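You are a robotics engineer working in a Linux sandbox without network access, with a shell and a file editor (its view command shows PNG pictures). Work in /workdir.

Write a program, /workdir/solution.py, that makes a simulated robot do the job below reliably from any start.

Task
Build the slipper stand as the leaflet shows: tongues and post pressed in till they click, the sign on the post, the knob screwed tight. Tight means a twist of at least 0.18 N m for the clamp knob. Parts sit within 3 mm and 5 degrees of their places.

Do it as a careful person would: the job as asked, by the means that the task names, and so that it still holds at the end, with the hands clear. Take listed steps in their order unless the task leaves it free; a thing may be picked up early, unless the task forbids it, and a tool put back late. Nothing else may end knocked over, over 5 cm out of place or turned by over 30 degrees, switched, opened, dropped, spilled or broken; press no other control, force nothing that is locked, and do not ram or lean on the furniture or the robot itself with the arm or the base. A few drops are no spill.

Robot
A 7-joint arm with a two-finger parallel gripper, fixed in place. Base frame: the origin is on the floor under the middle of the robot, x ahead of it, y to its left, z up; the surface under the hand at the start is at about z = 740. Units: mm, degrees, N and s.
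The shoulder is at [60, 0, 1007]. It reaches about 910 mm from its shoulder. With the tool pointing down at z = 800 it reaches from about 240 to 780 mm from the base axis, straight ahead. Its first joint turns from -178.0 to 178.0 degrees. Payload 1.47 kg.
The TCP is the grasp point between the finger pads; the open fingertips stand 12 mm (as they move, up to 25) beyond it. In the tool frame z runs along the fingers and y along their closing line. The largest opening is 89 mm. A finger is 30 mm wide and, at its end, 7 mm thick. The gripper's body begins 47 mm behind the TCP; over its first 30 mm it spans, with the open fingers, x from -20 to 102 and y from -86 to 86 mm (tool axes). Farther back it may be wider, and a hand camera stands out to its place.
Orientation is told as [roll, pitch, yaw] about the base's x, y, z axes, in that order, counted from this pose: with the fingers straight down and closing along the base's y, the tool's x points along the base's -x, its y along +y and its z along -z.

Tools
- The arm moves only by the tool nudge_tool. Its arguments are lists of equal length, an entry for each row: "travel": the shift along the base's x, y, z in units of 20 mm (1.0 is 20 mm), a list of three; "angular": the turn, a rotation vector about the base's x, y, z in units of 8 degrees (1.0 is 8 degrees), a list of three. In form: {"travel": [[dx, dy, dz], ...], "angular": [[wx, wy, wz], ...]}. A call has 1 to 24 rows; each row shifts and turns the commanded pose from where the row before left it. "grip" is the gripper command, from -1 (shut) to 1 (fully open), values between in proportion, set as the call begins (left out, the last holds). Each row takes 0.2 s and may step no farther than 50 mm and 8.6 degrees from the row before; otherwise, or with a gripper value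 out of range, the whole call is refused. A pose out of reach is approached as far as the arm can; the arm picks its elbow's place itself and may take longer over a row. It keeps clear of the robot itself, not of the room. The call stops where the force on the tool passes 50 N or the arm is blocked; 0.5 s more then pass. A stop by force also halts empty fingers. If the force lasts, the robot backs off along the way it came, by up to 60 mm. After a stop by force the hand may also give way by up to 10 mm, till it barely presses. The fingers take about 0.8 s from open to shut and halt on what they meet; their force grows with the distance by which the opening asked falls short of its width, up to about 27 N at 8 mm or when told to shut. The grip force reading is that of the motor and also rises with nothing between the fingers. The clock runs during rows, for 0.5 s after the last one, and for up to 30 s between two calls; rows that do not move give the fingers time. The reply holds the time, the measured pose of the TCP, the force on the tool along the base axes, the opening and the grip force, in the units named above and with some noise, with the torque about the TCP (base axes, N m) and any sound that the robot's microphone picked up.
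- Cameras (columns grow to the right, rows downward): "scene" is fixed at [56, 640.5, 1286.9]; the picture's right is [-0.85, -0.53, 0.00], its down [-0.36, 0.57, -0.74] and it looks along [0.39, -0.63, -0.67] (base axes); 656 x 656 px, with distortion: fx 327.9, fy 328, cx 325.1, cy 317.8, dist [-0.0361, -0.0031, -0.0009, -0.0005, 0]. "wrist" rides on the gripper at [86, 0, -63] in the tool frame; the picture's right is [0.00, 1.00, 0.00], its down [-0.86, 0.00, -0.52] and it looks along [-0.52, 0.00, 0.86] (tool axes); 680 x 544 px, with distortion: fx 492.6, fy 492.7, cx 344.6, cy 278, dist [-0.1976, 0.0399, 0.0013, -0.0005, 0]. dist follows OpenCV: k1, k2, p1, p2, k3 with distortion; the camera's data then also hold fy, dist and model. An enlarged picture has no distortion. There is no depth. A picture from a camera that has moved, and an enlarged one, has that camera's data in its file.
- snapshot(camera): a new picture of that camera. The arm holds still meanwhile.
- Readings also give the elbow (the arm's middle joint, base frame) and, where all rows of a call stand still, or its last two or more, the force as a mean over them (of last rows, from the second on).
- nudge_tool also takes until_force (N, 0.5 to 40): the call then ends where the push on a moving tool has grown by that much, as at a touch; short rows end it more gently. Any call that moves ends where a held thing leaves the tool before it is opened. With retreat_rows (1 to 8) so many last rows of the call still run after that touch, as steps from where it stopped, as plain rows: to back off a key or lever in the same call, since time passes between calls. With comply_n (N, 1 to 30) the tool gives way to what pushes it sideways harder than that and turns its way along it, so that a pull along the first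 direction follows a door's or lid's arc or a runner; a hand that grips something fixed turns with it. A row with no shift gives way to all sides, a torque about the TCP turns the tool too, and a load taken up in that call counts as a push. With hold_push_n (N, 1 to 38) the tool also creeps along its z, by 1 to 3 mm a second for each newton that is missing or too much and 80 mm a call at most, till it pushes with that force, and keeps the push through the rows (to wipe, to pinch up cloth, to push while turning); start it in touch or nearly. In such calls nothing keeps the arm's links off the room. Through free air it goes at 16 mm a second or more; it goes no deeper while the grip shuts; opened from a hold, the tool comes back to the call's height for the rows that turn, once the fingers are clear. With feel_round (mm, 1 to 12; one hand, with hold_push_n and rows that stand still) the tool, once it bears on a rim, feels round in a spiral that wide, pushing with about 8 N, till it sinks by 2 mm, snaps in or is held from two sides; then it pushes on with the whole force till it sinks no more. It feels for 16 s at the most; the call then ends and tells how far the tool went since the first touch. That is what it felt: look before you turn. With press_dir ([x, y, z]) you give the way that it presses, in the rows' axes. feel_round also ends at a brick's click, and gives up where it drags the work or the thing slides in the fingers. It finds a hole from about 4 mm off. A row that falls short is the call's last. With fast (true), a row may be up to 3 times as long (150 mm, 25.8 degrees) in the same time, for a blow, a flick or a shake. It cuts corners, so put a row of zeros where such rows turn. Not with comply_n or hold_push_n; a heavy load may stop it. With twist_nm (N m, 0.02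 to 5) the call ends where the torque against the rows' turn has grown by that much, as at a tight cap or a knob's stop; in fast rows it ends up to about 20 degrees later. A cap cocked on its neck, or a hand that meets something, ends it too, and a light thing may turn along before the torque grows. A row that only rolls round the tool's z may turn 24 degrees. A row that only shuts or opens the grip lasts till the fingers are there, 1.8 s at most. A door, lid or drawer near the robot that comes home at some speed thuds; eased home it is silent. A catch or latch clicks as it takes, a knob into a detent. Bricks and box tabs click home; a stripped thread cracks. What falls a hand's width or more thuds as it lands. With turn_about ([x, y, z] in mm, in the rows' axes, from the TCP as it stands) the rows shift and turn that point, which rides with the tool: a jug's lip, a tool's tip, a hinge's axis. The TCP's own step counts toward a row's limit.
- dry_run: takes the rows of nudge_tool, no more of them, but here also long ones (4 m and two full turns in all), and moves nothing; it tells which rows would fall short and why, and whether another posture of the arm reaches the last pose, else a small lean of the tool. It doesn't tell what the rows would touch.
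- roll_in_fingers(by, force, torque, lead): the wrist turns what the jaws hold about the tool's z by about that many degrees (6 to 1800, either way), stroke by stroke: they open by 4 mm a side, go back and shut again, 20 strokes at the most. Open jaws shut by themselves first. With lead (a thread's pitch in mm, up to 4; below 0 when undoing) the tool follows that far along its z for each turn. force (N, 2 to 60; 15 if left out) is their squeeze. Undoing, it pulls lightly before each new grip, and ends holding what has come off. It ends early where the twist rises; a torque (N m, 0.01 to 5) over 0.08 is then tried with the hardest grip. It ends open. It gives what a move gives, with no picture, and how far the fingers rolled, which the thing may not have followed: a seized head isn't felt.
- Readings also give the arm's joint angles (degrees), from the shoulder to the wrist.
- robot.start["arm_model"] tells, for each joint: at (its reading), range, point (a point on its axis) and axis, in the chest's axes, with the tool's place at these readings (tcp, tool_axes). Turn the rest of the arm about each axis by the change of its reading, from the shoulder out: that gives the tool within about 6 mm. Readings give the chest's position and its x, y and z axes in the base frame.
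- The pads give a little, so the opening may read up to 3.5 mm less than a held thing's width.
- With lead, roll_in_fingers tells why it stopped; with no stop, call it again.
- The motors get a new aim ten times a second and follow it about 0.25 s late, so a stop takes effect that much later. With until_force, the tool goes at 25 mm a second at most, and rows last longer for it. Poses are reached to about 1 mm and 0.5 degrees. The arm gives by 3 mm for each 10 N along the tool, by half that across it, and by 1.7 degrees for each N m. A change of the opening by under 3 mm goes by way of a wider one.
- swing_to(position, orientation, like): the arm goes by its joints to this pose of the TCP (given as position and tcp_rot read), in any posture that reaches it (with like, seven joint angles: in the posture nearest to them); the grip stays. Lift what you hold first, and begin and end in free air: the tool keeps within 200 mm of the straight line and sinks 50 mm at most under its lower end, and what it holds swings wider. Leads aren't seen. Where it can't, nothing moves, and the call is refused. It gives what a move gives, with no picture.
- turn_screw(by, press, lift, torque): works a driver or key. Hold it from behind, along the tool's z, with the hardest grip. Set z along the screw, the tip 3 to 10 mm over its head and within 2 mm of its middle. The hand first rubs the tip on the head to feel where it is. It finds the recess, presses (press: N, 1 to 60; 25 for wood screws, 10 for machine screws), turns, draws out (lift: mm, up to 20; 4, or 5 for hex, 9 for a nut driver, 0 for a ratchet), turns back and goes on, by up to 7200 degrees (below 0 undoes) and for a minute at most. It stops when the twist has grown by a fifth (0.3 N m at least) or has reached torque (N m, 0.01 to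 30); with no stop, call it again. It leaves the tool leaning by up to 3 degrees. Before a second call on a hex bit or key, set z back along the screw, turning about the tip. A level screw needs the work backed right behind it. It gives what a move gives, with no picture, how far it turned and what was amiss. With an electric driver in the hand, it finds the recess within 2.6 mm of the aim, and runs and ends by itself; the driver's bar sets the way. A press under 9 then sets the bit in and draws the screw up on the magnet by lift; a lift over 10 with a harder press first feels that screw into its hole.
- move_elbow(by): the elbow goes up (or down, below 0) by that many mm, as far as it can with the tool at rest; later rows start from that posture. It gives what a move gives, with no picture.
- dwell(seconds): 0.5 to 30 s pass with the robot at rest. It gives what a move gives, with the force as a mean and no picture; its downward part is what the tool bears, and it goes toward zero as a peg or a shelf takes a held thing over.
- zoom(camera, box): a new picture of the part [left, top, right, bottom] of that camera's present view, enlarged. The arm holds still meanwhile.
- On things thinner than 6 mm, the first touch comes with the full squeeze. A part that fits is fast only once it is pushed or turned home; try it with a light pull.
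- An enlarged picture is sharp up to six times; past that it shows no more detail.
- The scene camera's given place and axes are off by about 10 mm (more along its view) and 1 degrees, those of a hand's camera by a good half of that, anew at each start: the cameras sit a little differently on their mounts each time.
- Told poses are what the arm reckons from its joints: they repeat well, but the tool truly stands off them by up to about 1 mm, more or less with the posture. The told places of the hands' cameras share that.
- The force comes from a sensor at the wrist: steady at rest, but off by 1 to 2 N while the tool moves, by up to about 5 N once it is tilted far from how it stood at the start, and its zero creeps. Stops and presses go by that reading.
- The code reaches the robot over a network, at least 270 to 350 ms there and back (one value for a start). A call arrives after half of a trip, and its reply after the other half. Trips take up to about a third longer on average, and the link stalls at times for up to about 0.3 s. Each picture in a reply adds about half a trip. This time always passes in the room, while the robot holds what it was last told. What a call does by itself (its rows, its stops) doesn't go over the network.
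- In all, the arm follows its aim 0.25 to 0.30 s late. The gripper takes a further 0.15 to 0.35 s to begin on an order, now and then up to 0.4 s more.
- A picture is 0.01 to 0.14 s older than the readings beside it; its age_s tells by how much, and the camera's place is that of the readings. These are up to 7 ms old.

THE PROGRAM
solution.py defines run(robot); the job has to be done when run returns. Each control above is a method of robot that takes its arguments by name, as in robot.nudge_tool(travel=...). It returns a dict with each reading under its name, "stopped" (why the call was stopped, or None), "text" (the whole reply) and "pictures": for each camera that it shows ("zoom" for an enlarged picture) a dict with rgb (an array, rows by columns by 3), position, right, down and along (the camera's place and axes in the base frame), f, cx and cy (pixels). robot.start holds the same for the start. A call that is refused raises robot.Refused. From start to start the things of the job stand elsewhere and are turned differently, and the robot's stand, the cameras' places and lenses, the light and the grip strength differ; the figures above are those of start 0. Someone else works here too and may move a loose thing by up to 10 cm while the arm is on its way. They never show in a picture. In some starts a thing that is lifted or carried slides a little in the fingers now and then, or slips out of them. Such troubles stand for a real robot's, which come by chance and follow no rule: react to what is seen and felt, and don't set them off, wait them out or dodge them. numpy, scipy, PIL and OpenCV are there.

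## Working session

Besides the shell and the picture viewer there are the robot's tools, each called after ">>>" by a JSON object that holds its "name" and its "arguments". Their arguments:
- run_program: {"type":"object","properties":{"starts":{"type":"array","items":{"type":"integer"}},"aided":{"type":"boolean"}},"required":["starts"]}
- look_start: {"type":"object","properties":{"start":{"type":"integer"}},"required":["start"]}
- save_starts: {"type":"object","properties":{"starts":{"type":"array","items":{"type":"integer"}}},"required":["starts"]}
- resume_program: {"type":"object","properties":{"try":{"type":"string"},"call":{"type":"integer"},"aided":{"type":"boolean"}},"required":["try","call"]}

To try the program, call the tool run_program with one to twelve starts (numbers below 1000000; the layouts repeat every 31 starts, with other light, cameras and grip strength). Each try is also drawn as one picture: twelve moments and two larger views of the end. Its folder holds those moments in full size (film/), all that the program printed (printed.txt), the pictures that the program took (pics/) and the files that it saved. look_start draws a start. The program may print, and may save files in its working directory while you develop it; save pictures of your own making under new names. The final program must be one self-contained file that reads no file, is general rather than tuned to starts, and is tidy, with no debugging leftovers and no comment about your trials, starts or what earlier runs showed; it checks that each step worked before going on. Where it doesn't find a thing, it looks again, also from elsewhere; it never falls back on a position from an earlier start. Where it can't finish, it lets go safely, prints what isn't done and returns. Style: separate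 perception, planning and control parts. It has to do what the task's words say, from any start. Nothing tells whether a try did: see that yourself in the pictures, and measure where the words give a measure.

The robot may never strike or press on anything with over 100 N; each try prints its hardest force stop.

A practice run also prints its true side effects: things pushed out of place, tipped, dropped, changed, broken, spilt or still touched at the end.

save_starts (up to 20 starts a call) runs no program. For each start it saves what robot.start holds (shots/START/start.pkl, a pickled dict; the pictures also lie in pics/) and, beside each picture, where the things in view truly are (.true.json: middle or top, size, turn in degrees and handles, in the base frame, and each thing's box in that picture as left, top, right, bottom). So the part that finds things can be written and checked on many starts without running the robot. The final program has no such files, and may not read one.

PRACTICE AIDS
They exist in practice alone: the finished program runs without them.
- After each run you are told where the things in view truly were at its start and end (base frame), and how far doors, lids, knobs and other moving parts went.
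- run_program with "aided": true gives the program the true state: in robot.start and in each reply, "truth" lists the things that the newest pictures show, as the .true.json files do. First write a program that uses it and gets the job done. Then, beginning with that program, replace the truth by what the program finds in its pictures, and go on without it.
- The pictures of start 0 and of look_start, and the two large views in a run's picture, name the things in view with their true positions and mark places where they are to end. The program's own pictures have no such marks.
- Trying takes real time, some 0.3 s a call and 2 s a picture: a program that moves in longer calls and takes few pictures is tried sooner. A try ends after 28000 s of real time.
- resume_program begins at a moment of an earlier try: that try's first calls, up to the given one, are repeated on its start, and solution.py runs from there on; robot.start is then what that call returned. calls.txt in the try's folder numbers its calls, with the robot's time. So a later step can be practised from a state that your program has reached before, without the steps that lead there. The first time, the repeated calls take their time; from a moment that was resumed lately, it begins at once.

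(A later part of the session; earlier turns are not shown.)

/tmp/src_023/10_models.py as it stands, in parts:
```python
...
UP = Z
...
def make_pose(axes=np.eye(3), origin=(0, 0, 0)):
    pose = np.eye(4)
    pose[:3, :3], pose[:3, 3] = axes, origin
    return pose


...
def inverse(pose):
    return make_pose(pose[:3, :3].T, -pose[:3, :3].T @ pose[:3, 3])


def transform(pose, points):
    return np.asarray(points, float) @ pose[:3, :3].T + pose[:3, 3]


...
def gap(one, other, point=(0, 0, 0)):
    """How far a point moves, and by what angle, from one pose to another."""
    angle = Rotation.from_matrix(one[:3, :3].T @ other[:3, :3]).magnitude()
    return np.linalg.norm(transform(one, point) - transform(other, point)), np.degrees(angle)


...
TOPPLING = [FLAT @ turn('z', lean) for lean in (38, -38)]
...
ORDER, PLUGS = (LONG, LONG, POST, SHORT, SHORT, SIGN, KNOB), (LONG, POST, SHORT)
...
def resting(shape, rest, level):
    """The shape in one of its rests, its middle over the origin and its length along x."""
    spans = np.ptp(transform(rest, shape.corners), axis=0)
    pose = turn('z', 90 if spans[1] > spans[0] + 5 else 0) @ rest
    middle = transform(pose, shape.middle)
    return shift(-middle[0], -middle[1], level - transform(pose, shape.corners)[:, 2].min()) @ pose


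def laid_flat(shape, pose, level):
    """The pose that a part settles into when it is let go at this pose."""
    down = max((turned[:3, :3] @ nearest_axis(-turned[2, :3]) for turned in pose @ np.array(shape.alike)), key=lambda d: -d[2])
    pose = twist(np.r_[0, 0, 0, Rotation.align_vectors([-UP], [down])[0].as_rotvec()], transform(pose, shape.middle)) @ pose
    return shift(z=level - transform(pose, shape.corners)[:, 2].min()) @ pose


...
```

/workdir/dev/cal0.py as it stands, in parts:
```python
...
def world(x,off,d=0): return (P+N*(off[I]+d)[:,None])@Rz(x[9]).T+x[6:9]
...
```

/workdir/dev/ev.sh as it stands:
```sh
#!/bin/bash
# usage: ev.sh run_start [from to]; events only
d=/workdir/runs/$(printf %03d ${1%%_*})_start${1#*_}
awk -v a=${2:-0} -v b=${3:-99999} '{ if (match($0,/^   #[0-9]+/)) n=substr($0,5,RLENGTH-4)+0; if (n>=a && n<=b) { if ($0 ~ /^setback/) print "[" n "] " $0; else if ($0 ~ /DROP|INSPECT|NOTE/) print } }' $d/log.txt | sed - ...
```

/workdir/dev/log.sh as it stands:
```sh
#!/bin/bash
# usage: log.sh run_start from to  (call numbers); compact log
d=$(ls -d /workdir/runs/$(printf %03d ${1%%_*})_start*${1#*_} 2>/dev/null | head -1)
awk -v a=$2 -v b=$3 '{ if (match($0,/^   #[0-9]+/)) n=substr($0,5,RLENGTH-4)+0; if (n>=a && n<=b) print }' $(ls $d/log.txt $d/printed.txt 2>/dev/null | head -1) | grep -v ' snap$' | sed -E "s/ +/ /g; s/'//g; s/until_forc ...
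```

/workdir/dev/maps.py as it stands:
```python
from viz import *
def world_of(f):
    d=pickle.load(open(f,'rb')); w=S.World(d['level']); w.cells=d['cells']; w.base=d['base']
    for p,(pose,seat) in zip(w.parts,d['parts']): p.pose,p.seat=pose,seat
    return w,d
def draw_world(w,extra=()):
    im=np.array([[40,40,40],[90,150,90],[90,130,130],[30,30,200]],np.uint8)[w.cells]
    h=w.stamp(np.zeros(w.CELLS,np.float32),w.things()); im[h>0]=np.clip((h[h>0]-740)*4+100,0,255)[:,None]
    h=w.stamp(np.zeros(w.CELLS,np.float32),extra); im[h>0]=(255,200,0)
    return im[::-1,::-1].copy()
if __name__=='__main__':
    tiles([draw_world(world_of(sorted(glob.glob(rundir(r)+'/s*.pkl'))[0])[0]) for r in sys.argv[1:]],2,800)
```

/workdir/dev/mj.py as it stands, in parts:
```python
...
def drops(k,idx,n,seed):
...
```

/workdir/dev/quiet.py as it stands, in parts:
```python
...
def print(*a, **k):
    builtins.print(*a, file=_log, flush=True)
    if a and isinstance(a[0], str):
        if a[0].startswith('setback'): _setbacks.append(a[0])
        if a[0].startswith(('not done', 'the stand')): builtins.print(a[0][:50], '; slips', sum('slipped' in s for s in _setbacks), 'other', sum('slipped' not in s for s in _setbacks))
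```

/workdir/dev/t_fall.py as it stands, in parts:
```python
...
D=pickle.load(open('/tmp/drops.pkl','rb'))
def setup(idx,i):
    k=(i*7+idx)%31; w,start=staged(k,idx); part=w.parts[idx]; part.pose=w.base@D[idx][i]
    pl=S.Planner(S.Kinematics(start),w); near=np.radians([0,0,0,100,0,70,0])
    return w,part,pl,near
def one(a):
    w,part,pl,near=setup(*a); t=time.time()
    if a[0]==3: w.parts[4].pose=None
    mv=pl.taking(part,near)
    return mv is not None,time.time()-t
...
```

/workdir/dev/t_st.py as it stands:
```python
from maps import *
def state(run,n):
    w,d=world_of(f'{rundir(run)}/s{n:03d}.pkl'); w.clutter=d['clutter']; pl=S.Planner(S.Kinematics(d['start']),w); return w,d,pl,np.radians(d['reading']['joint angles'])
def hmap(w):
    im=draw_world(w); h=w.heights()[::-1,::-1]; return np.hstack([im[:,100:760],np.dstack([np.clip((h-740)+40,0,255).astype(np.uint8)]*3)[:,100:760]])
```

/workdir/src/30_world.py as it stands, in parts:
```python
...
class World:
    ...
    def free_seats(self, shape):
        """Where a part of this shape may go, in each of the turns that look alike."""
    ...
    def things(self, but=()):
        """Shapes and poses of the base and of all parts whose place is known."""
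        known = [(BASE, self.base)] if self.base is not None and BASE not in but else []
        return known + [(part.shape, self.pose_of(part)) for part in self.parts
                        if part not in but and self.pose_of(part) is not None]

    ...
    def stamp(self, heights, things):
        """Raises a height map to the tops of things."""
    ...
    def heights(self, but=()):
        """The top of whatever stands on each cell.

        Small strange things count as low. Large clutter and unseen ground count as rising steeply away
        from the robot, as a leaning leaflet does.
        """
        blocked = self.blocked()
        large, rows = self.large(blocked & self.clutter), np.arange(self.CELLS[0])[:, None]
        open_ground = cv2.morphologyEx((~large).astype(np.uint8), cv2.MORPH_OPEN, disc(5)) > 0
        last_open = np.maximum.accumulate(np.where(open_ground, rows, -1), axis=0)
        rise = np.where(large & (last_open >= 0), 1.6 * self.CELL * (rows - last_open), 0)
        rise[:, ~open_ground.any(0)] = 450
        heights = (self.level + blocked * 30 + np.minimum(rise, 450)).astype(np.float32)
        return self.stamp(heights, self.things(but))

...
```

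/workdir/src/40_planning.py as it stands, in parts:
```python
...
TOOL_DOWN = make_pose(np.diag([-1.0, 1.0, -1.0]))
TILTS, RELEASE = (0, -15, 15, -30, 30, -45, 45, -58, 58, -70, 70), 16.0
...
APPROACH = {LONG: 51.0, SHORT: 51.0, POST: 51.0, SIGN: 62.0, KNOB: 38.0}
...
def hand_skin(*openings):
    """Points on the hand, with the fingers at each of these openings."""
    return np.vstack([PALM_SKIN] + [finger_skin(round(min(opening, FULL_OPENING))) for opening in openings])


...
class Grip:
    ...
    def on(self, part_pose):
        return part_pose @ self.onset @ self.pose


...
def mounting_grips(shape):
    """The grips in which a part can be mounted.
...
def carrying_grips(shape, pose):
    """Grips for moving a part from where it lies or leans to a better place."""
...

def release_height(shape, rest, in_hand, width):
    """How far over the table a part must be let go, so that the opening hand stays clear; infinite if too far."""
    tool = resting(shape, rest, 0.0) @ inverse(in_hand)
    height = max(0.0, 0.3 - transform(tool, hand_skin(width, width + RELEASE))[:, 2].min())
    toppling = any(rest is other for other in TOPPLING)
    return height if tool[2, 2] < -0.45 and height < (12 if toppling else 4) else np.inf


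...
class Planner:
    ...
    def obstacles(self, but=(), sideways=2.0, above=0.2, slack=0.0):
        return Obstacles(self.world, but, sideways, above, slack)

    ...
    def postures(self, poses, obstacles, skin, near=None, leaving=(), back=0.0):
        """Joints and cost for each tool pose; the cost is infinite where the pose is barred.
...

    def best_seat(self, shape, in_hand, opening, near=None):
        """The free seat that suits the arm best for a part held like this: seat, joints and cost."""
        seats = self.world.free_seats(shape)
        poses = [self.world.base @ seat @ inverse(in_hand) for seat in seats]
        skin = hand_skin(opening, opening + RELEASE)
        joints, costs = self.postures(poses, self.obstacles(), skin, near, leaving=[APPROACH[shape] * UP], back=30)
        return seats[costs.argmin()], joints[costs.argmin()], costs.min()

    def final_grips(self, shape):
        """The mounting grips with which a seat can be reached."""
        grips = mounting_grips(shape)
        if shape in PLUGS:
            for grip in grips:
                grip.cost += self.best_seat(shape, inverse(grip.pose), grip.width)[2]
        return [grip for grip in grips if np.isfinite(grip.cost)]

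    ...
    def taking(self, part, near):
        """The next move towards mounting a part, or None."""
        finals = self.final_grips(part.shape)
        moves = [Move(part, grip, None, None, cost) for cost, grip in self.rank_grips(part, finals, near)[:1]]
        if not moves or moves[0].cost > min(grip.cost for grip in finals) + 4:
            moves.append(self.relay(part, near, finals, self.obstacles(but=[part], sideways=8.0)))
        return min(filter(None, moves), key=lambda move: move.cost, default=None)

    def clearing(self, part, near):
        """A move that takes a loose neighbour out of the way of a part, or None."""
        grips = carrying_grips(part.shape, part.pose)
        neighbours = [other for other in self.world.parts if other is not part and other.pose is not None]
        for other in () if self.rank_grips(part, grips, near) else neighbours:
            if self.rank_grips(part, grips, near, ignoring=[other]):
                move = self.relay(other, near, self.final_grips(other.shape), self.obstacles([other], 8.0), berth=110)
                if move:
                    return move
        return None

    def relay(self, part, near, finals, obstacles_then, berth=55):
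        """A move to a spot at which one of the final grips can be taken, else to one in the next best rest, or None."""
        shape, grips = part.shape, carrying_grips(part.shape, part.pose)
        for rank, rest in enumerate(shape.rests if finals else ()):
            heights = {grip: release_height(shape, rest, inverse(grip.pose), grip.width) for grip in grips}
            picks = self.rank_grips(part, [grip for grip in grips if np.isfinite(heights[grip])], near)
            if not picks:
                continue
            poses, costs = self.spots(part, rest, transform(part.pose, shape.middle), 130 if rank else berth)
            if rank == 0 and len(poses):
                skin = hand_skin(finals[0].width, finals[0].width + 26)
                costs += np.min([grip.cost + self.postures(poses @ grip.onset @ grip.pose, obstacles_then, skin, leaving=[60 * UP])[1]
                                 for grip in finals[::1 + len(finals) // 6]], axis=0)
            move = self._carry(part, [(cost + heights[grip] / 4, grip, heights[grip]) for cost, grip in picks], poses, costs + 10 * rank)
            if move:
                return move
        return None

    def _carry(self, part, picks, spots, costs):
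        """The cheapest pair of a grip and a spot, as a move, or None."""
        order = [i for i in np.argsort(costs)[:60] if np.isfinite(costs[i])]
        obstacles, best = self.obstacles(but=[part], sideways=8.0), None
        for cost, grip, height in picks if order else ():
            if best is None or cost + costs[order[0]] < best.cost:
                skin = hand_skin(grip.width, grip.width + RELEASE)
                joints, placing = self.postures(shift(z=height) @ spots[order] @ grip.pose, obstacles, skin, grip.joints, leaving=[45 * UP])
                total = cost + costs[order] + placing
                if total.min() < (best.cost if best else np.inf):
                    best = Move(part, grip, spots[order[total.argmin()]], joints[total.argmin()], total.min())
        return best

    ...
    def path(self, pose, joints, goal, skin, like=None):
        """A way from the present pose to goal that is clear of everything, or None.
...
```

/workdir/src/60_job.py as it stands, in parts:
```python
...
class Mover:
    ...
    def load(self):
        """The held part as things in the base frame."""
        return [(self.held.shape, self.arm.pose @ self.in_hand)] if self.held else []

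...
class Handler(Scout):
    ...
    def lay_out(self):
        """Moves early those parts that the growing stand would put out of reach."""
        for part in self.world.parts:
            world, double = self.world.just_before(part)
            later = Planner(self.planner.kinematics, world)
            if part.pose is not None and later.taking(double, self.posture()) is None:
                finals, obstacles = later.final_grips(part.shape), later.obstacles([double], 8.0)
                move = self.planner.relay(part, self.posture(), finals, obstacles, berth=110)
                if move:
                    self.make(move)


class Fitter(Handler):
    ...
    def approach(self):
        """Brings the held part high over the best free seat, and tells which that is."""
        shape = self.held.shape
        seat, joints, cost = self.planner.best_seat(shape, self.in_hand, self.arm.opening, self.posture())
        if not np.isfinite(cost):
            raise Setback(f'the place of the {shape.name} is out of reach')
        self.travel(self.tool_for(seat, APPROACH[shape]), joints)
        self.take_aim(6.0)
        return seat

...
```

```bash
cd /workdir; python3 - <<'E'
p='src/40_planning.py'; s=open(p).read()
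s=s.replace('''def release_height(shape, rest, in_hand, width):
    """How far over the table a part must be let go, so that the opening hand stays clear; infinite if too far."""
    tool = resting(shape, rest, 0.0) @ inverse(in_hand)
    height = max(0.0, 0.3 - transform(tool, hand_skin(width, width + RELEASE))[:, 2].min())
    toppling = any(rest is other for other in TOPPLING)
    return height if tool[2, 2] < -0.45 and height < (12 if toppling else 4) else np.inf
''','''def topples(rest):
    return any(rest is other for other in TOPPLING)


def release_height(shape, rest, in_hand, width):
    """How far over the table a part must be let go, so that the opening hand stays clear; infinite if too far."""
    tool = resting(shape, rest, 0.0) @ inverse(in_hand)
    height = max(0.0, 0.3 - transform(tool, hand_skin(width, width + RELEASE))[:, 2].min())
    return height if tool[2, 2] < -0.45 and height < (12 if topples(rest) else 4) else np.inf


@functools.cache
def onward_grips(shape, rank):
    """A few unlike grips with which a part in one of its later rests can be taken and laid in an earlier one."""
    lying, kept = resting(shape, shape.rests[rank], 0.0), []
    for grip in sorted(carrying_grips(shape, lying), key=lambda grip: grip.cost):
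        tool = grip.on(lying)
        if (transform(tool, hand_skin(grip.width, grip.width + 26))[:, 2].min() > 0.3
                and min(release_height(shape, rest, inverse(grip.pose), grip.width) for rest in shape.rests[:rank]) < np.inf
                and all(gap(tool, other.on(lying))[1] > 25 for other in kept)):
            kept.append(grip)
    return kept[:6]
''')
s=s.replace('''            if rank == 0 and len(poses):
                skin = hand_skin(finals[0].width, finals[0].width + 26)
                costs += np.min([grip.cost + self.postures(poses @ grip.onset @ grip.pose, obstacles_then, skin, leaving=[60 * UP])[1]
                                 for grip in finals[::1 + len(finals) // 6]], axis=0)
''','''            if len(poses) and not topples(rest):
                onward = onward_grips(shape, rank) if rank else finals[::1 + len(finals) // 6]
                costs += np.min([self._taking_costs(grip, poses, obstacles_then) for grip in onward], axis=0)
''')
s=s.replace('''    def _carry(self, part, picks, spots, costs):''','''    def _taking_costs(self, grip, poses, obstacles):
        """What it would cost to take a part with this grip from each of the poses."""
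        skin = hand_skin(grip.width, grip.width + 26)
        return grip.cost + self.postures(grip.on(poses), obstacles, skin, leaving=[60 * UP])[1]

    def _carry(self, part, picks, spots, costs):''')
s=s.replace('''    def best_seat(self, shape, in_hand, opening, near=None):
        """The free seat that suits the arm best for a part held like this: seat, joints and cost."""
        seats = self.world.free_seats(shape)
        poses = [self.world.base @ seat @ inverse(in_hand) for seat in seats]
        skin = hand_skin(opening, opening + RELEASE)
        joints, costs = self.postures(poses, self.obstacles(), skin, near, leaving=[APPROACH[shape] * UP], back=30)
''','''    def best_seat(self, part, in_hand, opening, near=None):
        """The free seat that suits the arm best for a part held like this: seat, joints and cost."""
        seats = self.world.free_seats(part.shape)
        poses = [self.world.base @ seat @ inverse(in_hand) for seat in seats]
        skin = hand_skin(opening, opening + RELEASE)
        joints, costs = self.postures(poses, self.obstacles([part]), skin, near, leaving=[APPROACH[part.shape] * UP], back=30)
''')
s=s.replace('''    def final_grips(self, shape):
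        """The mounting grips with which a seat can be reached."""
        grips = mounting_grips(shape)
        if shape in PLUGS:
            for grip in grips:
                grip.cost += self.best_seat(shape, inverse(grip.pose), grip.width)[2]
''','''    def final_grips(self, part):
        """The mounting grips with which a seat can be reached."""
        grips = mounting_grips(part.shape)
        if part.shape in PLUGS:
            for grip in grips:
                grip.cost += self.best_seat(part, inverse(grip.pose), grip.width)[2]
''')
s=s.replace("finals = self.final_grips(part.shape)","finals = self.final_grips(part)").replace("self.final_grips(other.shape)","self.final_grips(other)")
open(p,'w').write(s)
p='src/60_job.py'; s=open(p).read()
s=s.replace("later.final_grips(part.shape)","later.final_grips(double)").replace("self.planner.best_seat(shape, self.in_hand","self.planner.best_seat(self.held, self.in_hand")
open(p,'w').write(s)
E
grep -n 'final_grips\|best_seat' src/* dev/t_plan.py dev/t_fall.py dev/t_stroke.py; ./build.sh; cd dev; cat > /tmp/a.py <<'E'
import sys,time; sys.path.insert(0,'/workdir/dev')
from t_st import *
for sh in (S.LONG,S.SHORT,S.POST,S.SIGN,S.KNOB):
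    for rank,rest in enumerate(sh.rests):
        if rank and not S.topples(rest):
            t=time.time(); g=S.onward_grips(sh,rank); ly=S.resting(sh,rest,0)
            print(sh.name,rank,len(g),[(round(np.degrees(np.arccos(-x.on(ly)[2,2]))),round(float(x.cost),1),round(x.width)) for x in g],round(time.time()-t,1))
w,d,pl,q=state('27_1023',757)
knob=w.parts[-1]
for i in range(3):
    m=pl.taking(knob,q); print(m.cost,None if m.spot is None else m.spot.round(2), np.degrees(m.grip.joints).round())
    if m.spot is None: break
    knob.pose=m.spot; q=m.joints
E
OMP_NUM_THREADS=1 python3 /tmp/a.py | sed 's/np.float64//g'; cat t_plan.py t_fall.py
```

```text
src/40_planning.py:324:    def best_seat(self, part, in_hand, opening, near=None):
src/40_planning.py:332:    def final_grips(self, part):
src/40_planning.py:337:                grip.cost += self.best_seat(part, inverse(grip.pose), grip.width)[2]
src/40_planning.py:381:        finals = self.final_grips(part)
src/40_planning.py:393:                move = self.relay(other, near, self.final_grips(other), self.obstacles([other], 8.0), berth=110)
src/60_job.py:374:                finals, obstacles = later.final_grips(double), later.obstacles([double], 8.0)
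src/60_job.py:404:        seat, joints, cost = self.planner.best_seat(self.held, self.in_hand, self.arm.opening, self.posture())
long tongue 3 6 [(0, 0.0, 12), (0, 0.0, 12), (30, 0.6, 12), (30, 0.6, 12), (30, 0.6, 12), (30, 1.1, 12)] 0.5
short tongue 3 6 [(0, 0.0, 12), (0, 0.0, 12), (30, 0.6, 12), (30, 0.6, 12), (30, 0.6, 12), (30, 0.6, 12)] 0.4
post 3 6 [(0, 0.0, 18), (0, 0.0, 18), (30, 0.6, 18), (30, 0.6, 18), (30, 1.1, 18), (30, 1.1, 18)] 0.9
sign 1 3 [(30, 1.1, 24), (58, 2.1, 24), (58, 2.1, 24)] 0.3
sign 2 6 [(30, 0.6, 36), (30, 0.6, 36), (30, 1.1, 36), (30, 1.1, 36), (58, 2.1, 36), (58, 2.1, 36)] 0.2
sign 3 6 [(30, 0.6, 24), (30, 0.6, 24), (30, 1.1, 24), (30, 1.1, 24), (58, 2.1, 24), (58, 2.1, 24)] 0.3
knob 1 3 [(58, 2.1, 30), (63, 4.1, 28), (63, 4.1, 28)] 1.7
knob 2 6 [(58, 2.1, 30), (58, 2.1, 30), (58, 2.1, 30), (58, 2.1, 30), (58, 2.1, 30), (58, 2.1, 30)] 0.8
11.630706715849257 [[  0.98   0.21   0.   514.94]
 [ -0.21   0.98   0.    72.37]
 [  0.     0.     1.   740.24]
 [  0.     0.     0.     1.  ]] [ -11.   10.   -1.  161.  129.   57. -138.]
0.27507323512354565 None [  8.  17.   1. 131.  -0.  32.  51.]
from maps import *
import time
def truth(k):
    out={}
    for f in glob.glob(f'/workdir/shots/{k}/pics/*.true.json'):
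        for t in json.load(open(f))['things']: out[(t['name'],tuple(t['centre']))]=t
    return list(out.values())
def pose_of(t,sh):
    R=S.turn('z',t['yaw'])@(S.FLAT if t['tilt']>45 else np.eye(4))
    return S.shift(*t['centre'])@R@S.shift(*-sh.middle)
def synth(k):
    w=S.World(740.); T=truth(k); w.cells[:]=w.UNSEEN
    X,Y=np.indices(w.CELLS)*w.CELL+w.CORNER[:,None,None]
    ys=[t['centre'][1] for t in T if 'tongue' in t['name']]; lf=[t for t in T if 'leaflet' in t['name']]
    ymin=lf[0]['centre'][1]-255 if lf else min(ys)-200
    w.cells[(X>255)&(X<1020)&(Y>ymin)&(Y<750)]=w.FREE
    for t in T:
        sh=next((SH[n] for n,m in NAMES.items() if m in t['name']),None)
        if sh is S.BASE: w.base=pose_of(t,sh)
        elif sh: next(p for p in w.parts if p.shape is sh and p.pose is None).pose=pose_of(t,sh)
        elif 'leaflet' in t['name']: w.cells[(X>t['centre'][0]-98)&(abs(Y-t['centre'][1])<205)]=w.TAKEN
        else: w.cells[(abs(X-t['centre'][0])<max(t['size'][:2])/2)&(abs(Y-t['centre'][1])<max(t['size'][:2])/2)]=w.TAKEN
    tl=[t['centre'] for t in T if 'nine' in t['name']]
    if tl:
        for i,j in ((0,0),(0,1),(0,2),(1,0),(1,1),(1,2),(2,1),(2,2)): w.cells[(abs(X-tl[0][0]-75*i)<24)&(abs(Y-tl[0][1]-75*j)<22)]=w.TAKEN
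        w.cells[(X>tl[0][0]-10)&(Y>tl[0][1]+200)]=w.TAKEN
    if not lf:
        bx,by=w.base[:2,3]; far=max(S.transform(p.pose,p.shape.corners)[:,0].max() for p in w.parts if p.pose is not None and p.pose[1,3]<by+60)
        w.cells[(X>max(far+12,785))&(abs(Y-(by-285))<205)]=w.TAKEN
    return w,pickle.load(open(f'/workdir/shots/{k}/start.pkl','rb')),bool(lf),bool(tl)
class FakeArm:
    def __init__(s,b,start): s.joints=np.radians(start['joint angles']); s.pose=b.planner.kinematics.forward(s.joints)[0][0]; s.opening=88.
    def straight(s,*a): return False
class Dry(S.Builder):
    def __init__(s,w,start):
        s.world=w; s.planner=S.Planner(S.Kinematics(start),w); s.arm=FakeArm(s,start); s.held=None; s.log=[]; s.spots=[]
    def travel(s,goal,like=None,opening=None):
        if opening: s.arm.opening=opening
        p=s.planner.path(s.arm.pose,s.arm.joints,goal,s.skin(),like)
        if p is None: raise S.Setback(f'no path held={s.held and s.held.shape.name} {s.arm.pose[:3,3].round()} {goal[:3,3].round()} {goal[:3,2].round(1)}')
        s.arm.pose=goal; s.arm.joints=s.planner.kinematics.converge(goal[None],[p[1][-1]],ease=False)[0][0]
    def pick(s,part,grip):
        s.travel(S.shift(*45*S.way_out(grip.on(part.pose)))@grip.on(part.pose),grip.joints,grip.opening); s.was=S.transform(part.pose,part.shape.middle)
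        s.arm.pose=S.shift(z=30)@grip.on(part.pose); s.held,s.in_hand,part.pose=part,S.inverse(grip.pose),None; s.arm.opening=grip.width; s.grip=grip
    def put_down(s,spot,j):
        s.travel(S.shift(z=35)@spot@S.inverse(s.in_hand),j); s.held.pose=spot; s.spots.append((s.held.shape,spot))
        s.log.append(f'{s.held.shape.name[0]}>{np.linalg.norm(S.transform(spot,s.held.shape.middle)-s.was):.0f}'+(f'(c{s.grip.cost:.1f},o{s.grip.opening-s.grip.width:.0f})' if s.grip.cost>1 or s.grip.opening-s.grip.width<20 else '')); s.held=None
    def search(s,shape): pass
    def inspect(s,*a): pass
    def check_hold(s): pass
    def take_aim(s,reach): pass
    def check_seat(s,*a): pass
    def hover(s,seat,h):
        s.arm.pose=s.tool_for(seat); j,ok=s.planner.kinematics.converge(s.arm.pose[None],[s.arm.joints],ease=False); s.arm.joints=j[0]
        s.log.append(f'{s.held.shape.name[0].upper()}{"*" if 0.8<s.arm.pose[2,2]*-1<0.9 else ""}{s.planner.kinematics.strain(j)[0]:.1f}/{np.degrees(j[0,5]):.0f}'+('' if ok[0] else '!!'))
        s.held.seat=seat; s.held=None; s.arm.opening+=16; s.arm.pose=s.arm.pose@S.shift(z=-55); s.arm.joints=s.planner.kinematics.converge(s.arm.pose[None],[s.arm.joints],ease=False)[0][0]; raise StopIteration
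def sim(k):
    w,start,lf,tl=synth(k); b=Dry(w,start); t=time.time(); w0=draw_world(w)
    if any(p.pose is None for p in w.parts): b.log.append('MISSING')
    try:
        b.arm.pose=b.survey_poses()[-1]; b.arm.joints=b.planner.kinematics.solve(b.arm.pose,None)
        b.lay_out()
        for sh in S.ORDER:
            try: b.mount(sh)
            except StopIteration: pass
    except S.Setback as e: b.log.append('FAIL '+str(e))
    h=w.stamp(np.zeros(w.CELLS,np.float32),b.spots)[::-1,::-1]; w0[h>0]=w0[h>0]//2+np.array([127,100,0],np.uint8); cv2.putText(w0,str(k),(10,40),0,1.4,(0,255,255),3)
    return f'{k} '+' '.join(b.log)+f' {time.time()-t:.0f}s',w0
if __name__=='__main__':
    from multiprocessing import Pool
    ks=[int(a) for a in sys.argv[1:]] or range(31)
    with Pool(2) as P: R=P.map(sim,ks,1)
    print('\n'.join(r[0] for r in R)); tiles([r[1][:,100:760] for r in R],6 if len(R)>12 else 3,270 if len(R)>12 else 500)
from mj import *
D=pickle.load(open('/tmp/drops.pkl','rb'))
def setup(idx,i):
    k=(i*7+idx)%31; w,start=staged(k,idx); part=w.parts[idx]; part.pose=w.base@D[idx][i]
    pl=S.Planner(S.Kinematics(start),w); near=np.radians([0,0,0,100,0,70,0])
    return w,part,pl,near
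def one(a):
    w,part,pl,near=setup(*a); t=time.time()
    if a[0]==3: w.parts[4].pose=None
    mv=pl.taking(part,near)
    return mv is not None,time.time()-t
def plan_pic(idx,i,size=200,things=None):
    sh=S.ORDER[idx]; im=np.full((size,size*3//2,3),40,np.uint8); s=size/300
    th=things or [(S.BASE,np.eye(4),(60,110,160))]+[(o,seat,(200,200,200)) for o,seat in list(zip(S.ORDER,S.SEATS))[:idx] if o in S.PLUGS]+[(sh,D[idx][i],(80,80,255))]
    for o,M,c in th:
        for so in o.solids:
            p=S.transform(M,so.corners)[:,:2]*(s,-s)+(size*.75,size/2); cv2.fillConvexPoly(im,cv2.convexHull((p*8).astype(np.int32)),c,cv2.LINE_AA,3)
    L=D[idx][i]; cv2.putText(im,f'{idx}/{i} z{S.transform(L,sh.middle)[2]:.0f} up{L[2,:3].round(1)}',(2,14),0,.42,(0,255,255),1); return im
if __name__=='__main__':
    from multiprocessing import Pool
    A=pickle.load(open("/tmp/bad.pkl","rb")) if len(sys.argv)<2 else [(idx,i) for idx in map(int,sys.argv[1].split(",")) for i in range(int(sys.argv[2]))]
    with Pool(2) as P: Rr=P.map(one,A,1)
    bad=[a for a,r in zip(A,Rr) if not r[0]]
    print(len(A),'bad',bad,'time',np.mean([r[1] for r in Rr]))
    tiles([plan_pic(*a) for a in bad],6,260)
```

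```bash
cd /workdir/dev; cat > t_seq.py <<'E'
from t_fall import *
def seq(a):
    w,part,pl,near=setup(*a); t=time.time(); log=[]
    if a[0]==3: w.parts[4].pose=None
    for _ in range(6):
        mv=pl.taking(part,near)
        if mv is None: log.append('NONE'); break
        if mv.spot is None: log.append(f'ok{mv.cost:.0f}'); break
        log.append(f'{mv.cost:.0f}'); part.pose=S.laid_flat(part.shape,mv.spot,w.level); near=mv.joints
    else: log.append('LOOP')
    return a,log,round(time.time()-t)
if __name__=='__main__':
    from multiprocessing import Pool
    A=[(idx,i) for idx in map(int,sys.argv[1].split(",")) for i in range(int(sys.argv[2]))]
    with Pool(2) as P: Rr=P.map(seq,A,1)
    for idx in sorted({a[0] for a in A}): print(idx,' | '.join(f'{r[0][1]}:'+' '.join(r[1]) for r in Rr if r[0][0]==idx))
E
python3 -c "
import pickle; D=pickle.load(open('/tmp/drops.pkl','rb')); print({k:len(v) for k,v in D.items()})"; time OMP_NUM_THREADS=1 python3 t_seq.py 5,6 30
```

```text
{2: 60, 3: 60, 4: 60, 5: 60, 6: 60}
5 0:NONE | 1:27 15 5 ok1 | 2:ok6 | 3:19 5 ok1 | 4:NONE | 5:NONE | 6:NONE | 7:3 ok0 | 8:ok4 | 9:5 ok0 | 10:6 ok0 | 11:21 5 ok1 | 12:19 5 ok1 | 13:NONE | 14:ok1 | 15:3 ok0 | 16:NONE | 17:NONE | 18:ok1 | 19:ok1 | 20:5 ok0 | 21:NONE | 22:16 5 ok1 | 23:6 ok0 | 24:21 5 ok1 | 25:7 ok1 | 26:2 ok0 | 27:22 5 ok0 | 28:NONE | 29:16 5 ok1
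6 0:NONE | 1:NONE | 2:10 ok0 | 3:NONE | 4:16 6 ok0 | 5:19 6 ok0 | 6:23 6 ok0 | 7:3 ok0 | 8:NONE | 9:NONE | 10:10 ok0 | 11:15 6 ok0 | 12:11 ok0 | 13:NONE | 14:11 ok0 | 15:19 6 ok0 | 16:7 ok0 | 17:NONE | 18:7 ok0 | 19:NONE | 20:17 6 ok0 | 21:19 6 ok0 | 22:NONE | 23:NONE | 24:2 ok0 | 25:3 ok0 | 26:3 ok0 | 27:NONE | 28:17 6 ok0 | 29:8 ok1
real	3m19.938s
user	6m6.538s
sys	0m3.213s
```

```bash
cd /workdir; dev/ev.sh 27_1026 900 1200 | head -40; dev/log.sh 27_1026 1040 1052 220; dev/log.sh 27_1026 1128 1136 220
```

```text
 I 922 knob False at [798 -21 761.] true ([243, -26, 755], 96, 555.0) tilt
 I 943 knob False at [ 198 -332 759.] true ([243, -26, 755], 96, 309.4) tilt
 I 960 knob False at [557 212 755.] true ([243, -26, 755], 96, 394.2) tilt
[960] no knob is to be seen
 I 981 knob False at [678 664 760.] true ([243, -26, 755], 96, 815.4) tilt
 I 995 knob False at [199 349 760.] true ([243, -26, 755], 96, 377.3) tilt
 I 1010 knob False at [557 212 755.] true ([243, -26, 755], 96, 394.2) tilt
[1010] no knob is to be seen
 I 1044 knob False at [ 199 -330 763.] true ([243, -26, 755], 96, 307.5) tilt
[1048] the arm fell short: the force on the tool passed its limit at 50 N (the readings are from after the stop); the commanded pose is now the measur
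 I 1080 knob False at [795 -23 778.] true ([243, -26, 755], 96, 552.1) tilt
 I 1082 knob False at [679 664 760.] true ([243, -26, 755], 96, 815.7) tilt
 I 1097 knob False at [557 212 755.] true ([243, -26, 755], 96, 394.2) tilt
[1097] no knob is to be seen
 I 1130 knob False at [ 198 -331 761.] true ([243, -26, 755], 96, 308.7) tilt
[1134] the arm fell short: the force on the tool passed its limit at 50 N (the readings are from after the stop); the commanded pose is now the measur
 #1040 swing0 [209.5, -241.1, 1017.4] [0.3, 0.2, -139.0] force: [0.6, -0.1, -0.2] w: 16.0 q: [-54.5, -39.2, -3.0, 142.5, -1.7, 76.5, -97.4] 
 #1041 swing0 [380.0, -302.6, 1130.0] [41.1, 39.3, -141.6] force: [0.0, -1.5, -0.1] w: 16.0 q: [-40.9, -37.1, -9.3, 143.6, 43.7, 33.5, -102.5] 
 #1042 swing0 [312.0, -389.4, 1133.4] [27.0, 65.9, 162.7] force: [0.6, -1.3, -0.4] w: 16.0 q: [-31.3, -35.0, -12.7, 145.3, 87.6, -7.0, -104.1] 
 #1043 swing0 [188.3, -276.0, 985.0] [0.0, 31.2, 101.1] force: [0.9, -0.2, -0.6] w: 16.0 q: [-14.3, -33.3, -21.0, 145.7, 135.7, -50.5, -110.9] 
 inspect 10.4s (knob, array([ 199., -330., 763.]), False, None, None)
 INSPECT 1044 knob False at [ 199. -330. 763.] true ([243.0, -26.0, 755.0], 96, 307.5) tilt None up None
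 #1045 swing0 [188.3, -275.9, 1020.5] [0.1, 31.1, 101.2] force: [0.8, -0.6, -0.1] w: 16.0 q: [-10.4, -35.2, -22.8, 140.3, 136.9, -57.2, -113.9] 
 #1046 swing0 [187.9, -275.4, 1075.1] [0.0, 31.1, 101.2] force: [0.6, -0.2, -0.3] w: 16.0 q: [-7.5, -35.7, -23.4, 130.7, 139.4, -65.9, -118.8] 
 #1047 swing0 [188.1, -276.1, 1146.0] [0.1, 31.1, 101.1] force: [0.8, -0.1, -0.4] w: 16.0 q: [-8.6, -32.1, -22.5, 115.9, 144.0, -74.5, -127.4] 
 #1048 swing0 [298.8, -419.9, 1287.2] [-31.3, 67.1, 67.5] force: [1.5, 0.3, -0.2] w: 16.0 q: [-10.8, -14.0, -19.1, 101.5, 111.5, -53.1, -95.4] stops so far: 1, the hardest at 50 N stopped: the force on the tool passed it
setback while mounting the knob: the arm fell short: the force on the tool passed its limit at 50 N (the readings are from after the stop); the commanded pose is now the measured one
== recover at call 1048
 #1049 n8 {uf: 15} [298.6, -419.9, 1346.6] [-31.4, 67.2, 67.5] mf: [1.78, 0.11, -1.21] w: 16.0 q: [-8.1, -8.7, -23.9, 82.8, 122.1, -57.2, -111.4] stops so far: 1, the hardest at 50 N 
 #1050 swing0 [434.4, -406.3, 1450.6] [-124.9, 80.6, 14.4] force: [1.1, -2.3, -0.1] w: 16.0 q: [32.8, -24.0, -47.1, 87.5, 98.5, -26.2, -114.0] stops so far: 1, the hardest at 50 N 
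 #1051 swing0 [439.1, -296.8, 1160.8] [-0.1, 35.9, 145.8] force: [0.2, -1.4, -0.3] w: 16.0 q: [-39.0, -24.8, -0.1, 124.0, 4.1, 45.0, -6.9] stops so far: 1, the hardest at 50 N 
 #1052 swing0 [373.2, -251.5, 1126.2] [-0.1, 36.1, 145.9] force: [0.7, -0.8, -0.5] w: 16.0 q: [-40.5, -41.6, 0.1, 141.0, 5.5, 44.8, -8.9] stops so far: 1, the hardest at 50 N 
 #1128 swing0 [311.9, -389.0, 1131.0] [26.7, 65.9, 162.4] force: [1.2, -2.0, 0.2] w: 16.0 q: [-31.1, -34.7, -13.0, 144.7, 91.1, -7.0, -107.6] stops so far: 1, the hardest at 50 N 
 #1129 swing0 [187.3, -276.9, 983.5] [-0.1, 31.4, 100.8] force: [1.0, -0.1, -0.5] w: 16.0 q: [-14.7, -33.4, -20.8, 146.2, 135.3, -50.0, -110.3] stops so far: 1, the hardest at 50 N 
 inspect 9.9s (knob, array([ 198., -331., 761.]), False, None, None)
 INSPECT 1130 knob False at [ 198. -331. 761.] true ([243.0, -26.0, 755.0], 96, 308.7) tilt None up None
 #1131 swing0 [187.2, -277.1, 1018.6] [-0.2, 31.3, 100.9] force: [0.3, 0.0, -0.6] w: 16.0 q: [-11.0, -35.3, -22.6, 140.8, 136.7, -56.6, -113.6] stops so far: 1, the hardest at 50 N 
 #1132 swing0 [186.9, -276.3, 1073.9] [-0.1, 31.3, 100.9] force: [1.0, -0.1, -0.2] w: 16.0 q: [-8.1, -35.9, -23.2, 131.2, 139.2, -65.4, -118.6] stops so far: 1, the hardest at 50 N 
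 #1133 swing0 [187.5, -276.6, 1143.9] [-0.1, 31.5, 100.7] force: [0.8, -0.1, -0.5] w: 16.0 q: [-9.6, -32.4, -21.8, 116.7, 143.9, -73.7, -127.0] stops so far: 1, the hardest at 50 N 
 #1134 swing0 [298.5, -420.1, 1282.9] [-33.2, 68.0, 65.2] force: [3.1, 1.9, -0.1] w: 19.5 q: [-11.7, -14.5, -17.8, 104.3, 108.4, -52.8, -91.4] stops so far: 2, the hardest at 50 N stopped: the force on the tool passed it
setback while mounting the knob: the arm fell short: the force on the tool passed its limit at 50 N (the readings are from after the stop); the commanded pose is now the measured one
 #1135 swing0 [311.5, -419.6, 1296.0] [-45.3, 70.5, 56.3] force: [0.3, 3.5, 1.2] w: 20.8 q: [-12.4, -15.9, -15.8, 107.9, 101.3, -49.9, -84.1] stops so far: 3, the hardest at 56 N stopped: the force on the tool passed its
 #1136 n8 {uf: 15} [312.1, -419.3, 1354.9] [-44.4, 70.3, 57.1] mf: [1.03, 5.55, -4.27] w: 24.5 q: [-9.3, -11.3, -19.8, 89.4, 113.2, -53.1, -101.7] stops so far: 3, the hardest at 56 N 
```

```bash
cd /workdir; ls runs/027_start1026 | grep -v '^[sv][0-9]' ; ls runs/027_start1026/pics | head -3; cat runs/027_start1026/pics/000_scene.json | head -c 600; echo; python3 - <<'E'
import json,glob,re
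for k in sorted(glob.glob('/workdir/shots/*'),key=lambda s:int(s.split('/')[-1])):
    d=json.load(open(k+'/pics/000_scene.json')); print(k.split('/')[-1],[round(x) for x in d['position']],end='; ')
E
```

```text
calls.txt
film
film.png
log.txt
pics
printed.txt
solution.py
000_scene.json
000_scene.png
000_wrist.json
{"position": [405.0, 641.0, 1285.9], "right": [-0.8726, -0.4884, 0.0], "down": [-0.3588, 0.6411, -0.6785], "along": [0.3313, -0.5921, -0.7346], "f": 351.0, "cx": 325.1, "cy": 317.8, "fy": 351.1, "dist": [-0.0361, -0.0031, -0.0009, -0.0005, 0], "model": "radial", "age_s": 0.038}
0 [56, 640, 1287]; 1 [230, 640, 1451]; 2 [400, 636, 1291]; 3 [226, 642, 1446]; 4 [227, 637, 1293]; 5 [58, 642, 1447]; 6 [57, 640, 1288]; 7 [224, 637, 1291]; 8 [55, 637, 1290]; 9 [406, -492, 1446]; 10 [62, 643, 1451]; 11 [64, 484, 1287]; 12 [61, 642, 1290]; 13 [404, 491, 1285]; 14 [59, 641, 1290]; 15 [59, 643, 1287]; 16 [60, 640, 1292]; 17 [57, 490, 1289]; 18 [228, 489, 1290]; 19 [60, 643, 1288]; 20 [57, 642, 1286]; 21 [61, 643, 1290]; 22 [59, 639, 1451]; 23 [228, 638, 1292]; 24 [403, 490, 1286]; 25 [58, 638, 1293]; 26 [57, 641, 1447]; 27 [59, 492, 1448]; 28 [228, 638, 1293]; 29 [58, 640, 1289]; 30 [62, 643, 1292]; 
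```

View /workdir/runs/027_start1026/pics/000_scene.png

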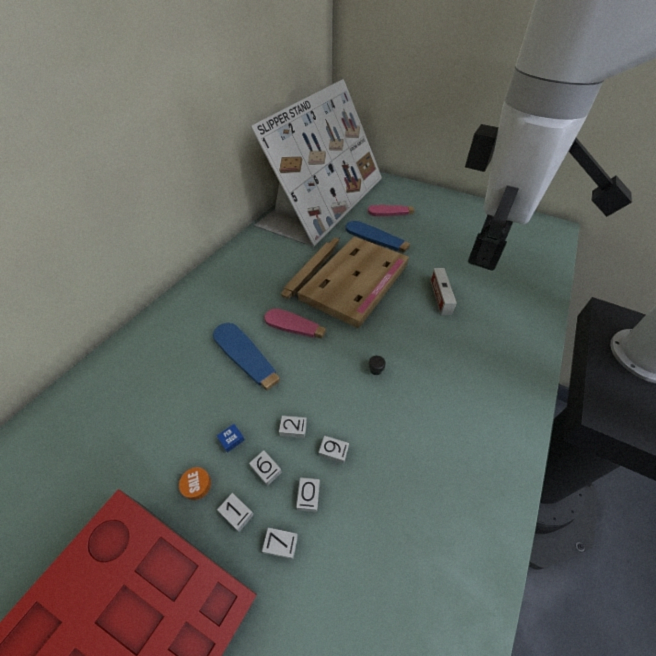

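```bash
cd /workdir/dev; cat > /tmp/a.py <<'E'
import sys; sys.path.insert(0,'/workdir/dev')
from t_st import *
w,d,pl,q=state('27_1026',1048)
cv2.imwrite('/tmp/h.png',hmap(w))
free=w.cells==w.FREE
for x in (260,300,400,500,700):
    r=int((x-100)/2); c=np.nonzero(free[r])[0]; print(x, c.min()*2-860, c.max()*2-860)
T=S.make_pose(S.Rotation.from_euler('xyz',[-31.3,67.1,67.5],degrees=True).as_matrix()@S.TOOL_DOWN[:3,:3],[298.8,-419.9,1287.2])
p=S.transform(T,S.hand_skin(16)); print(p.min(0),p.max(0),T[:3,:3].round(2))
E
OMP_NUM_THREADS=1 python3 /tmp/a.py
```

```text
260 -444 632
300 -444 666
400 -444 810
500 -444 662
700 -444 684
[ 212.77 -450.25 1253.62] [ 343.2  -256.13 1424.2 ] [[-0.15 -0.97  0.18]
 [-0.36 -0.12 -0.93]
 [ 0.92 -0.2  -0.33]]
```

View /tmp/h.png

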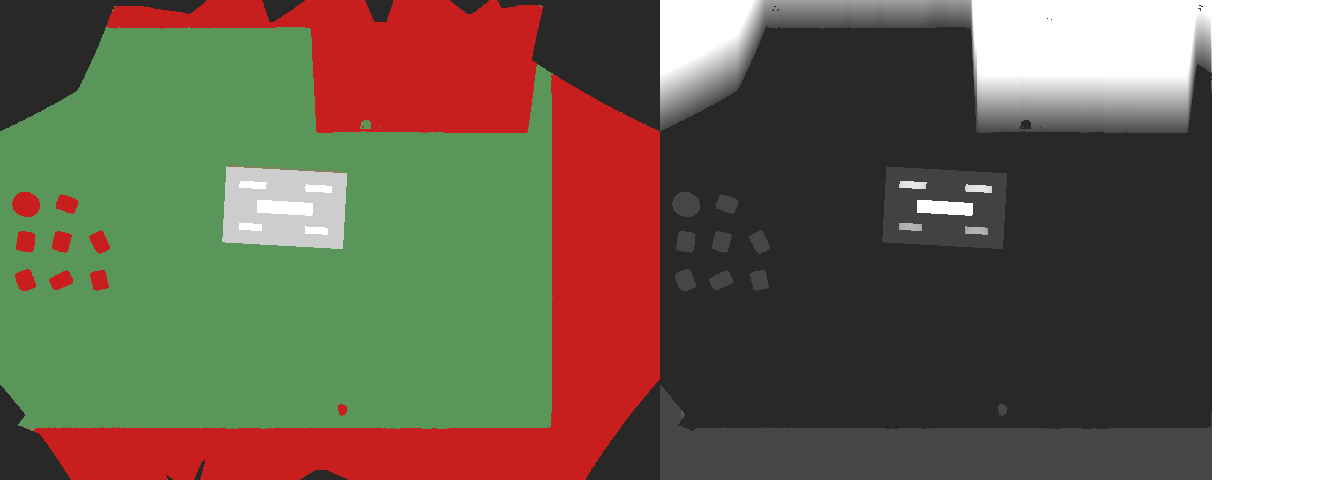

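```bash
cd /workdir; python3 - <<'E'
p='src/30_world.py'; s=open(p).read()
s=s.replace('''        rise[:, ~open_ground.any(0)] = 450
        heights = (self.level + blocked * 30 + np.minimum(rise, 450)).astype(np.float32)
        return self.stamp(heights, self.things(but))''','''        rise[:, ~open_ground.any(0)] = 2000
        return self.stamp((self.level + blocked * 30 + rise).astype(np.float32), self.things(but))''')
s=s.replace('''        from the robot, as a leaning leaflet does.
''','''        from the robot, as a leaning leaflet does; beside the table's ends they count as walls.
''')
open(p,'w').write(s)
E
./build.sh; cd dev; cat > /tmp/a.py <<'E'
import sys; sys.path.insert(0,'/workdir/dev')
from t_st import *
ims=[]
for r,n in (('27_1026',1048),('27_1023',757),('27_1035',369),('27_1032',743)):
    w,d,pl,q=state(r,n)
    im=draw_world(w); c=w.clutter[::-1,::-1]; im[c]=im[c]//2+np.array([127,0,0],np.uint8); ims.append(im)
cv2.imwrite('/tmp/h.png',cv2.resize(np.vstack([np.hstack(ims[:2]),np.hstack(ims[2:])]),None,fx=.75,fy=.75))
E
OMP_NUM_THREADS=1 python3 /tmp/a.py; ls /workdir/runs/027_start1026/s*.pkl | xargs -n1 basename | tr '\n' ' '; ./ev.sh 27_1026 500 930
```

```text
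s030.pkl s058.pkl s074.pkl s1010.pkl s1048.pkl s1097.pkl s125.pkl s134.pkl s146.pkl s176.pkl s194.pkl s232.pkl s244.pkl s271.pkl s279.pkl s311.pkl s344.pkl s357.pkl s418.pkl s435.pkl s444.pkl s452.pkl s484.pkl s493.pkl s499.pkl s532.pkl s559.pkl s573.pkl s584.pkl s592.pkl s705.pkl s812.pkl s856.pkl s892.pkl s960.pkl  I 532 sign True at [597 71 784.] true ([599, 70, 784], 0, 1.9) tilt 0 up [0 0 1.]
 DROP 588 knob [-118 -93 280.]
[592] the knob slipped
 I 616 knob False at [678 663 760.] true ([243, -26, 755], 96, 814.8) tilt
 I 630 knob False at [199 350 760.] true ([243, -26, 755], 96, 378.2) tilt
 I 645 knob False at [557 212 755.] true ([243, -26, 755], 96, 394.2) tilt
 I 686 knob False at [ 200 -210 789.] true ([243, -26, 755], 96, 191.5) tilt
 I 690 knob False at [685 670 755.] true ([243, -26, 755], 96, 824.9) tilt
 I 705 knob False at [557 212 755.] true ([243, -26, 755], 96, 394.2) tilt
[705] no knob is to be seen
 I 735 knob False at [798 -21 762.] true ([243, -26, 755], 96, 554.8) tilt
 I 737 knob False at [679 664 760.] true ([243, -26, 755], 96, 815.9) tilt
 I 752 knob False at [557 212 755.] true ([243, -26, 755], 96, 394.2) tilt
 I 793 knob False at [ 200 -207 797.] true ([243, -26, 755], 96, 190.7) tilt
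 I 797 knob False at [687 672 757.] true ([243, -26, 755], 96, 827.5) tilt
 I 812 knob False at [557 212 755.] true ([243, -26, 755], 96, 394.2) tilt
[812] no knob is to be seen
 I 833 knob False at [679 663 760.] true ([243, -26, 755], 96, 815.7) tilt
 I 839 knob False at [ 862 -444 760.] true ([243, -26, 755], 96, 746.7) tilt
 I 856 knob False at [557 212 755.] true ([243, -26, 755], 96, 394.2) tilt
[856] no knob is to be seen
 I 877 knob False at [678 663 760.] true ([243, -26, 755], 96, 814.5) tilt
 I 892 knob False at [557 212 755.] true ([243, -26, 755], 96, 394.2) tilt
[892] no knob is to be seen
 I 922 knob False at [798 -21 761.] true ([243, -26, 755], 96, 555.0) tilt
```

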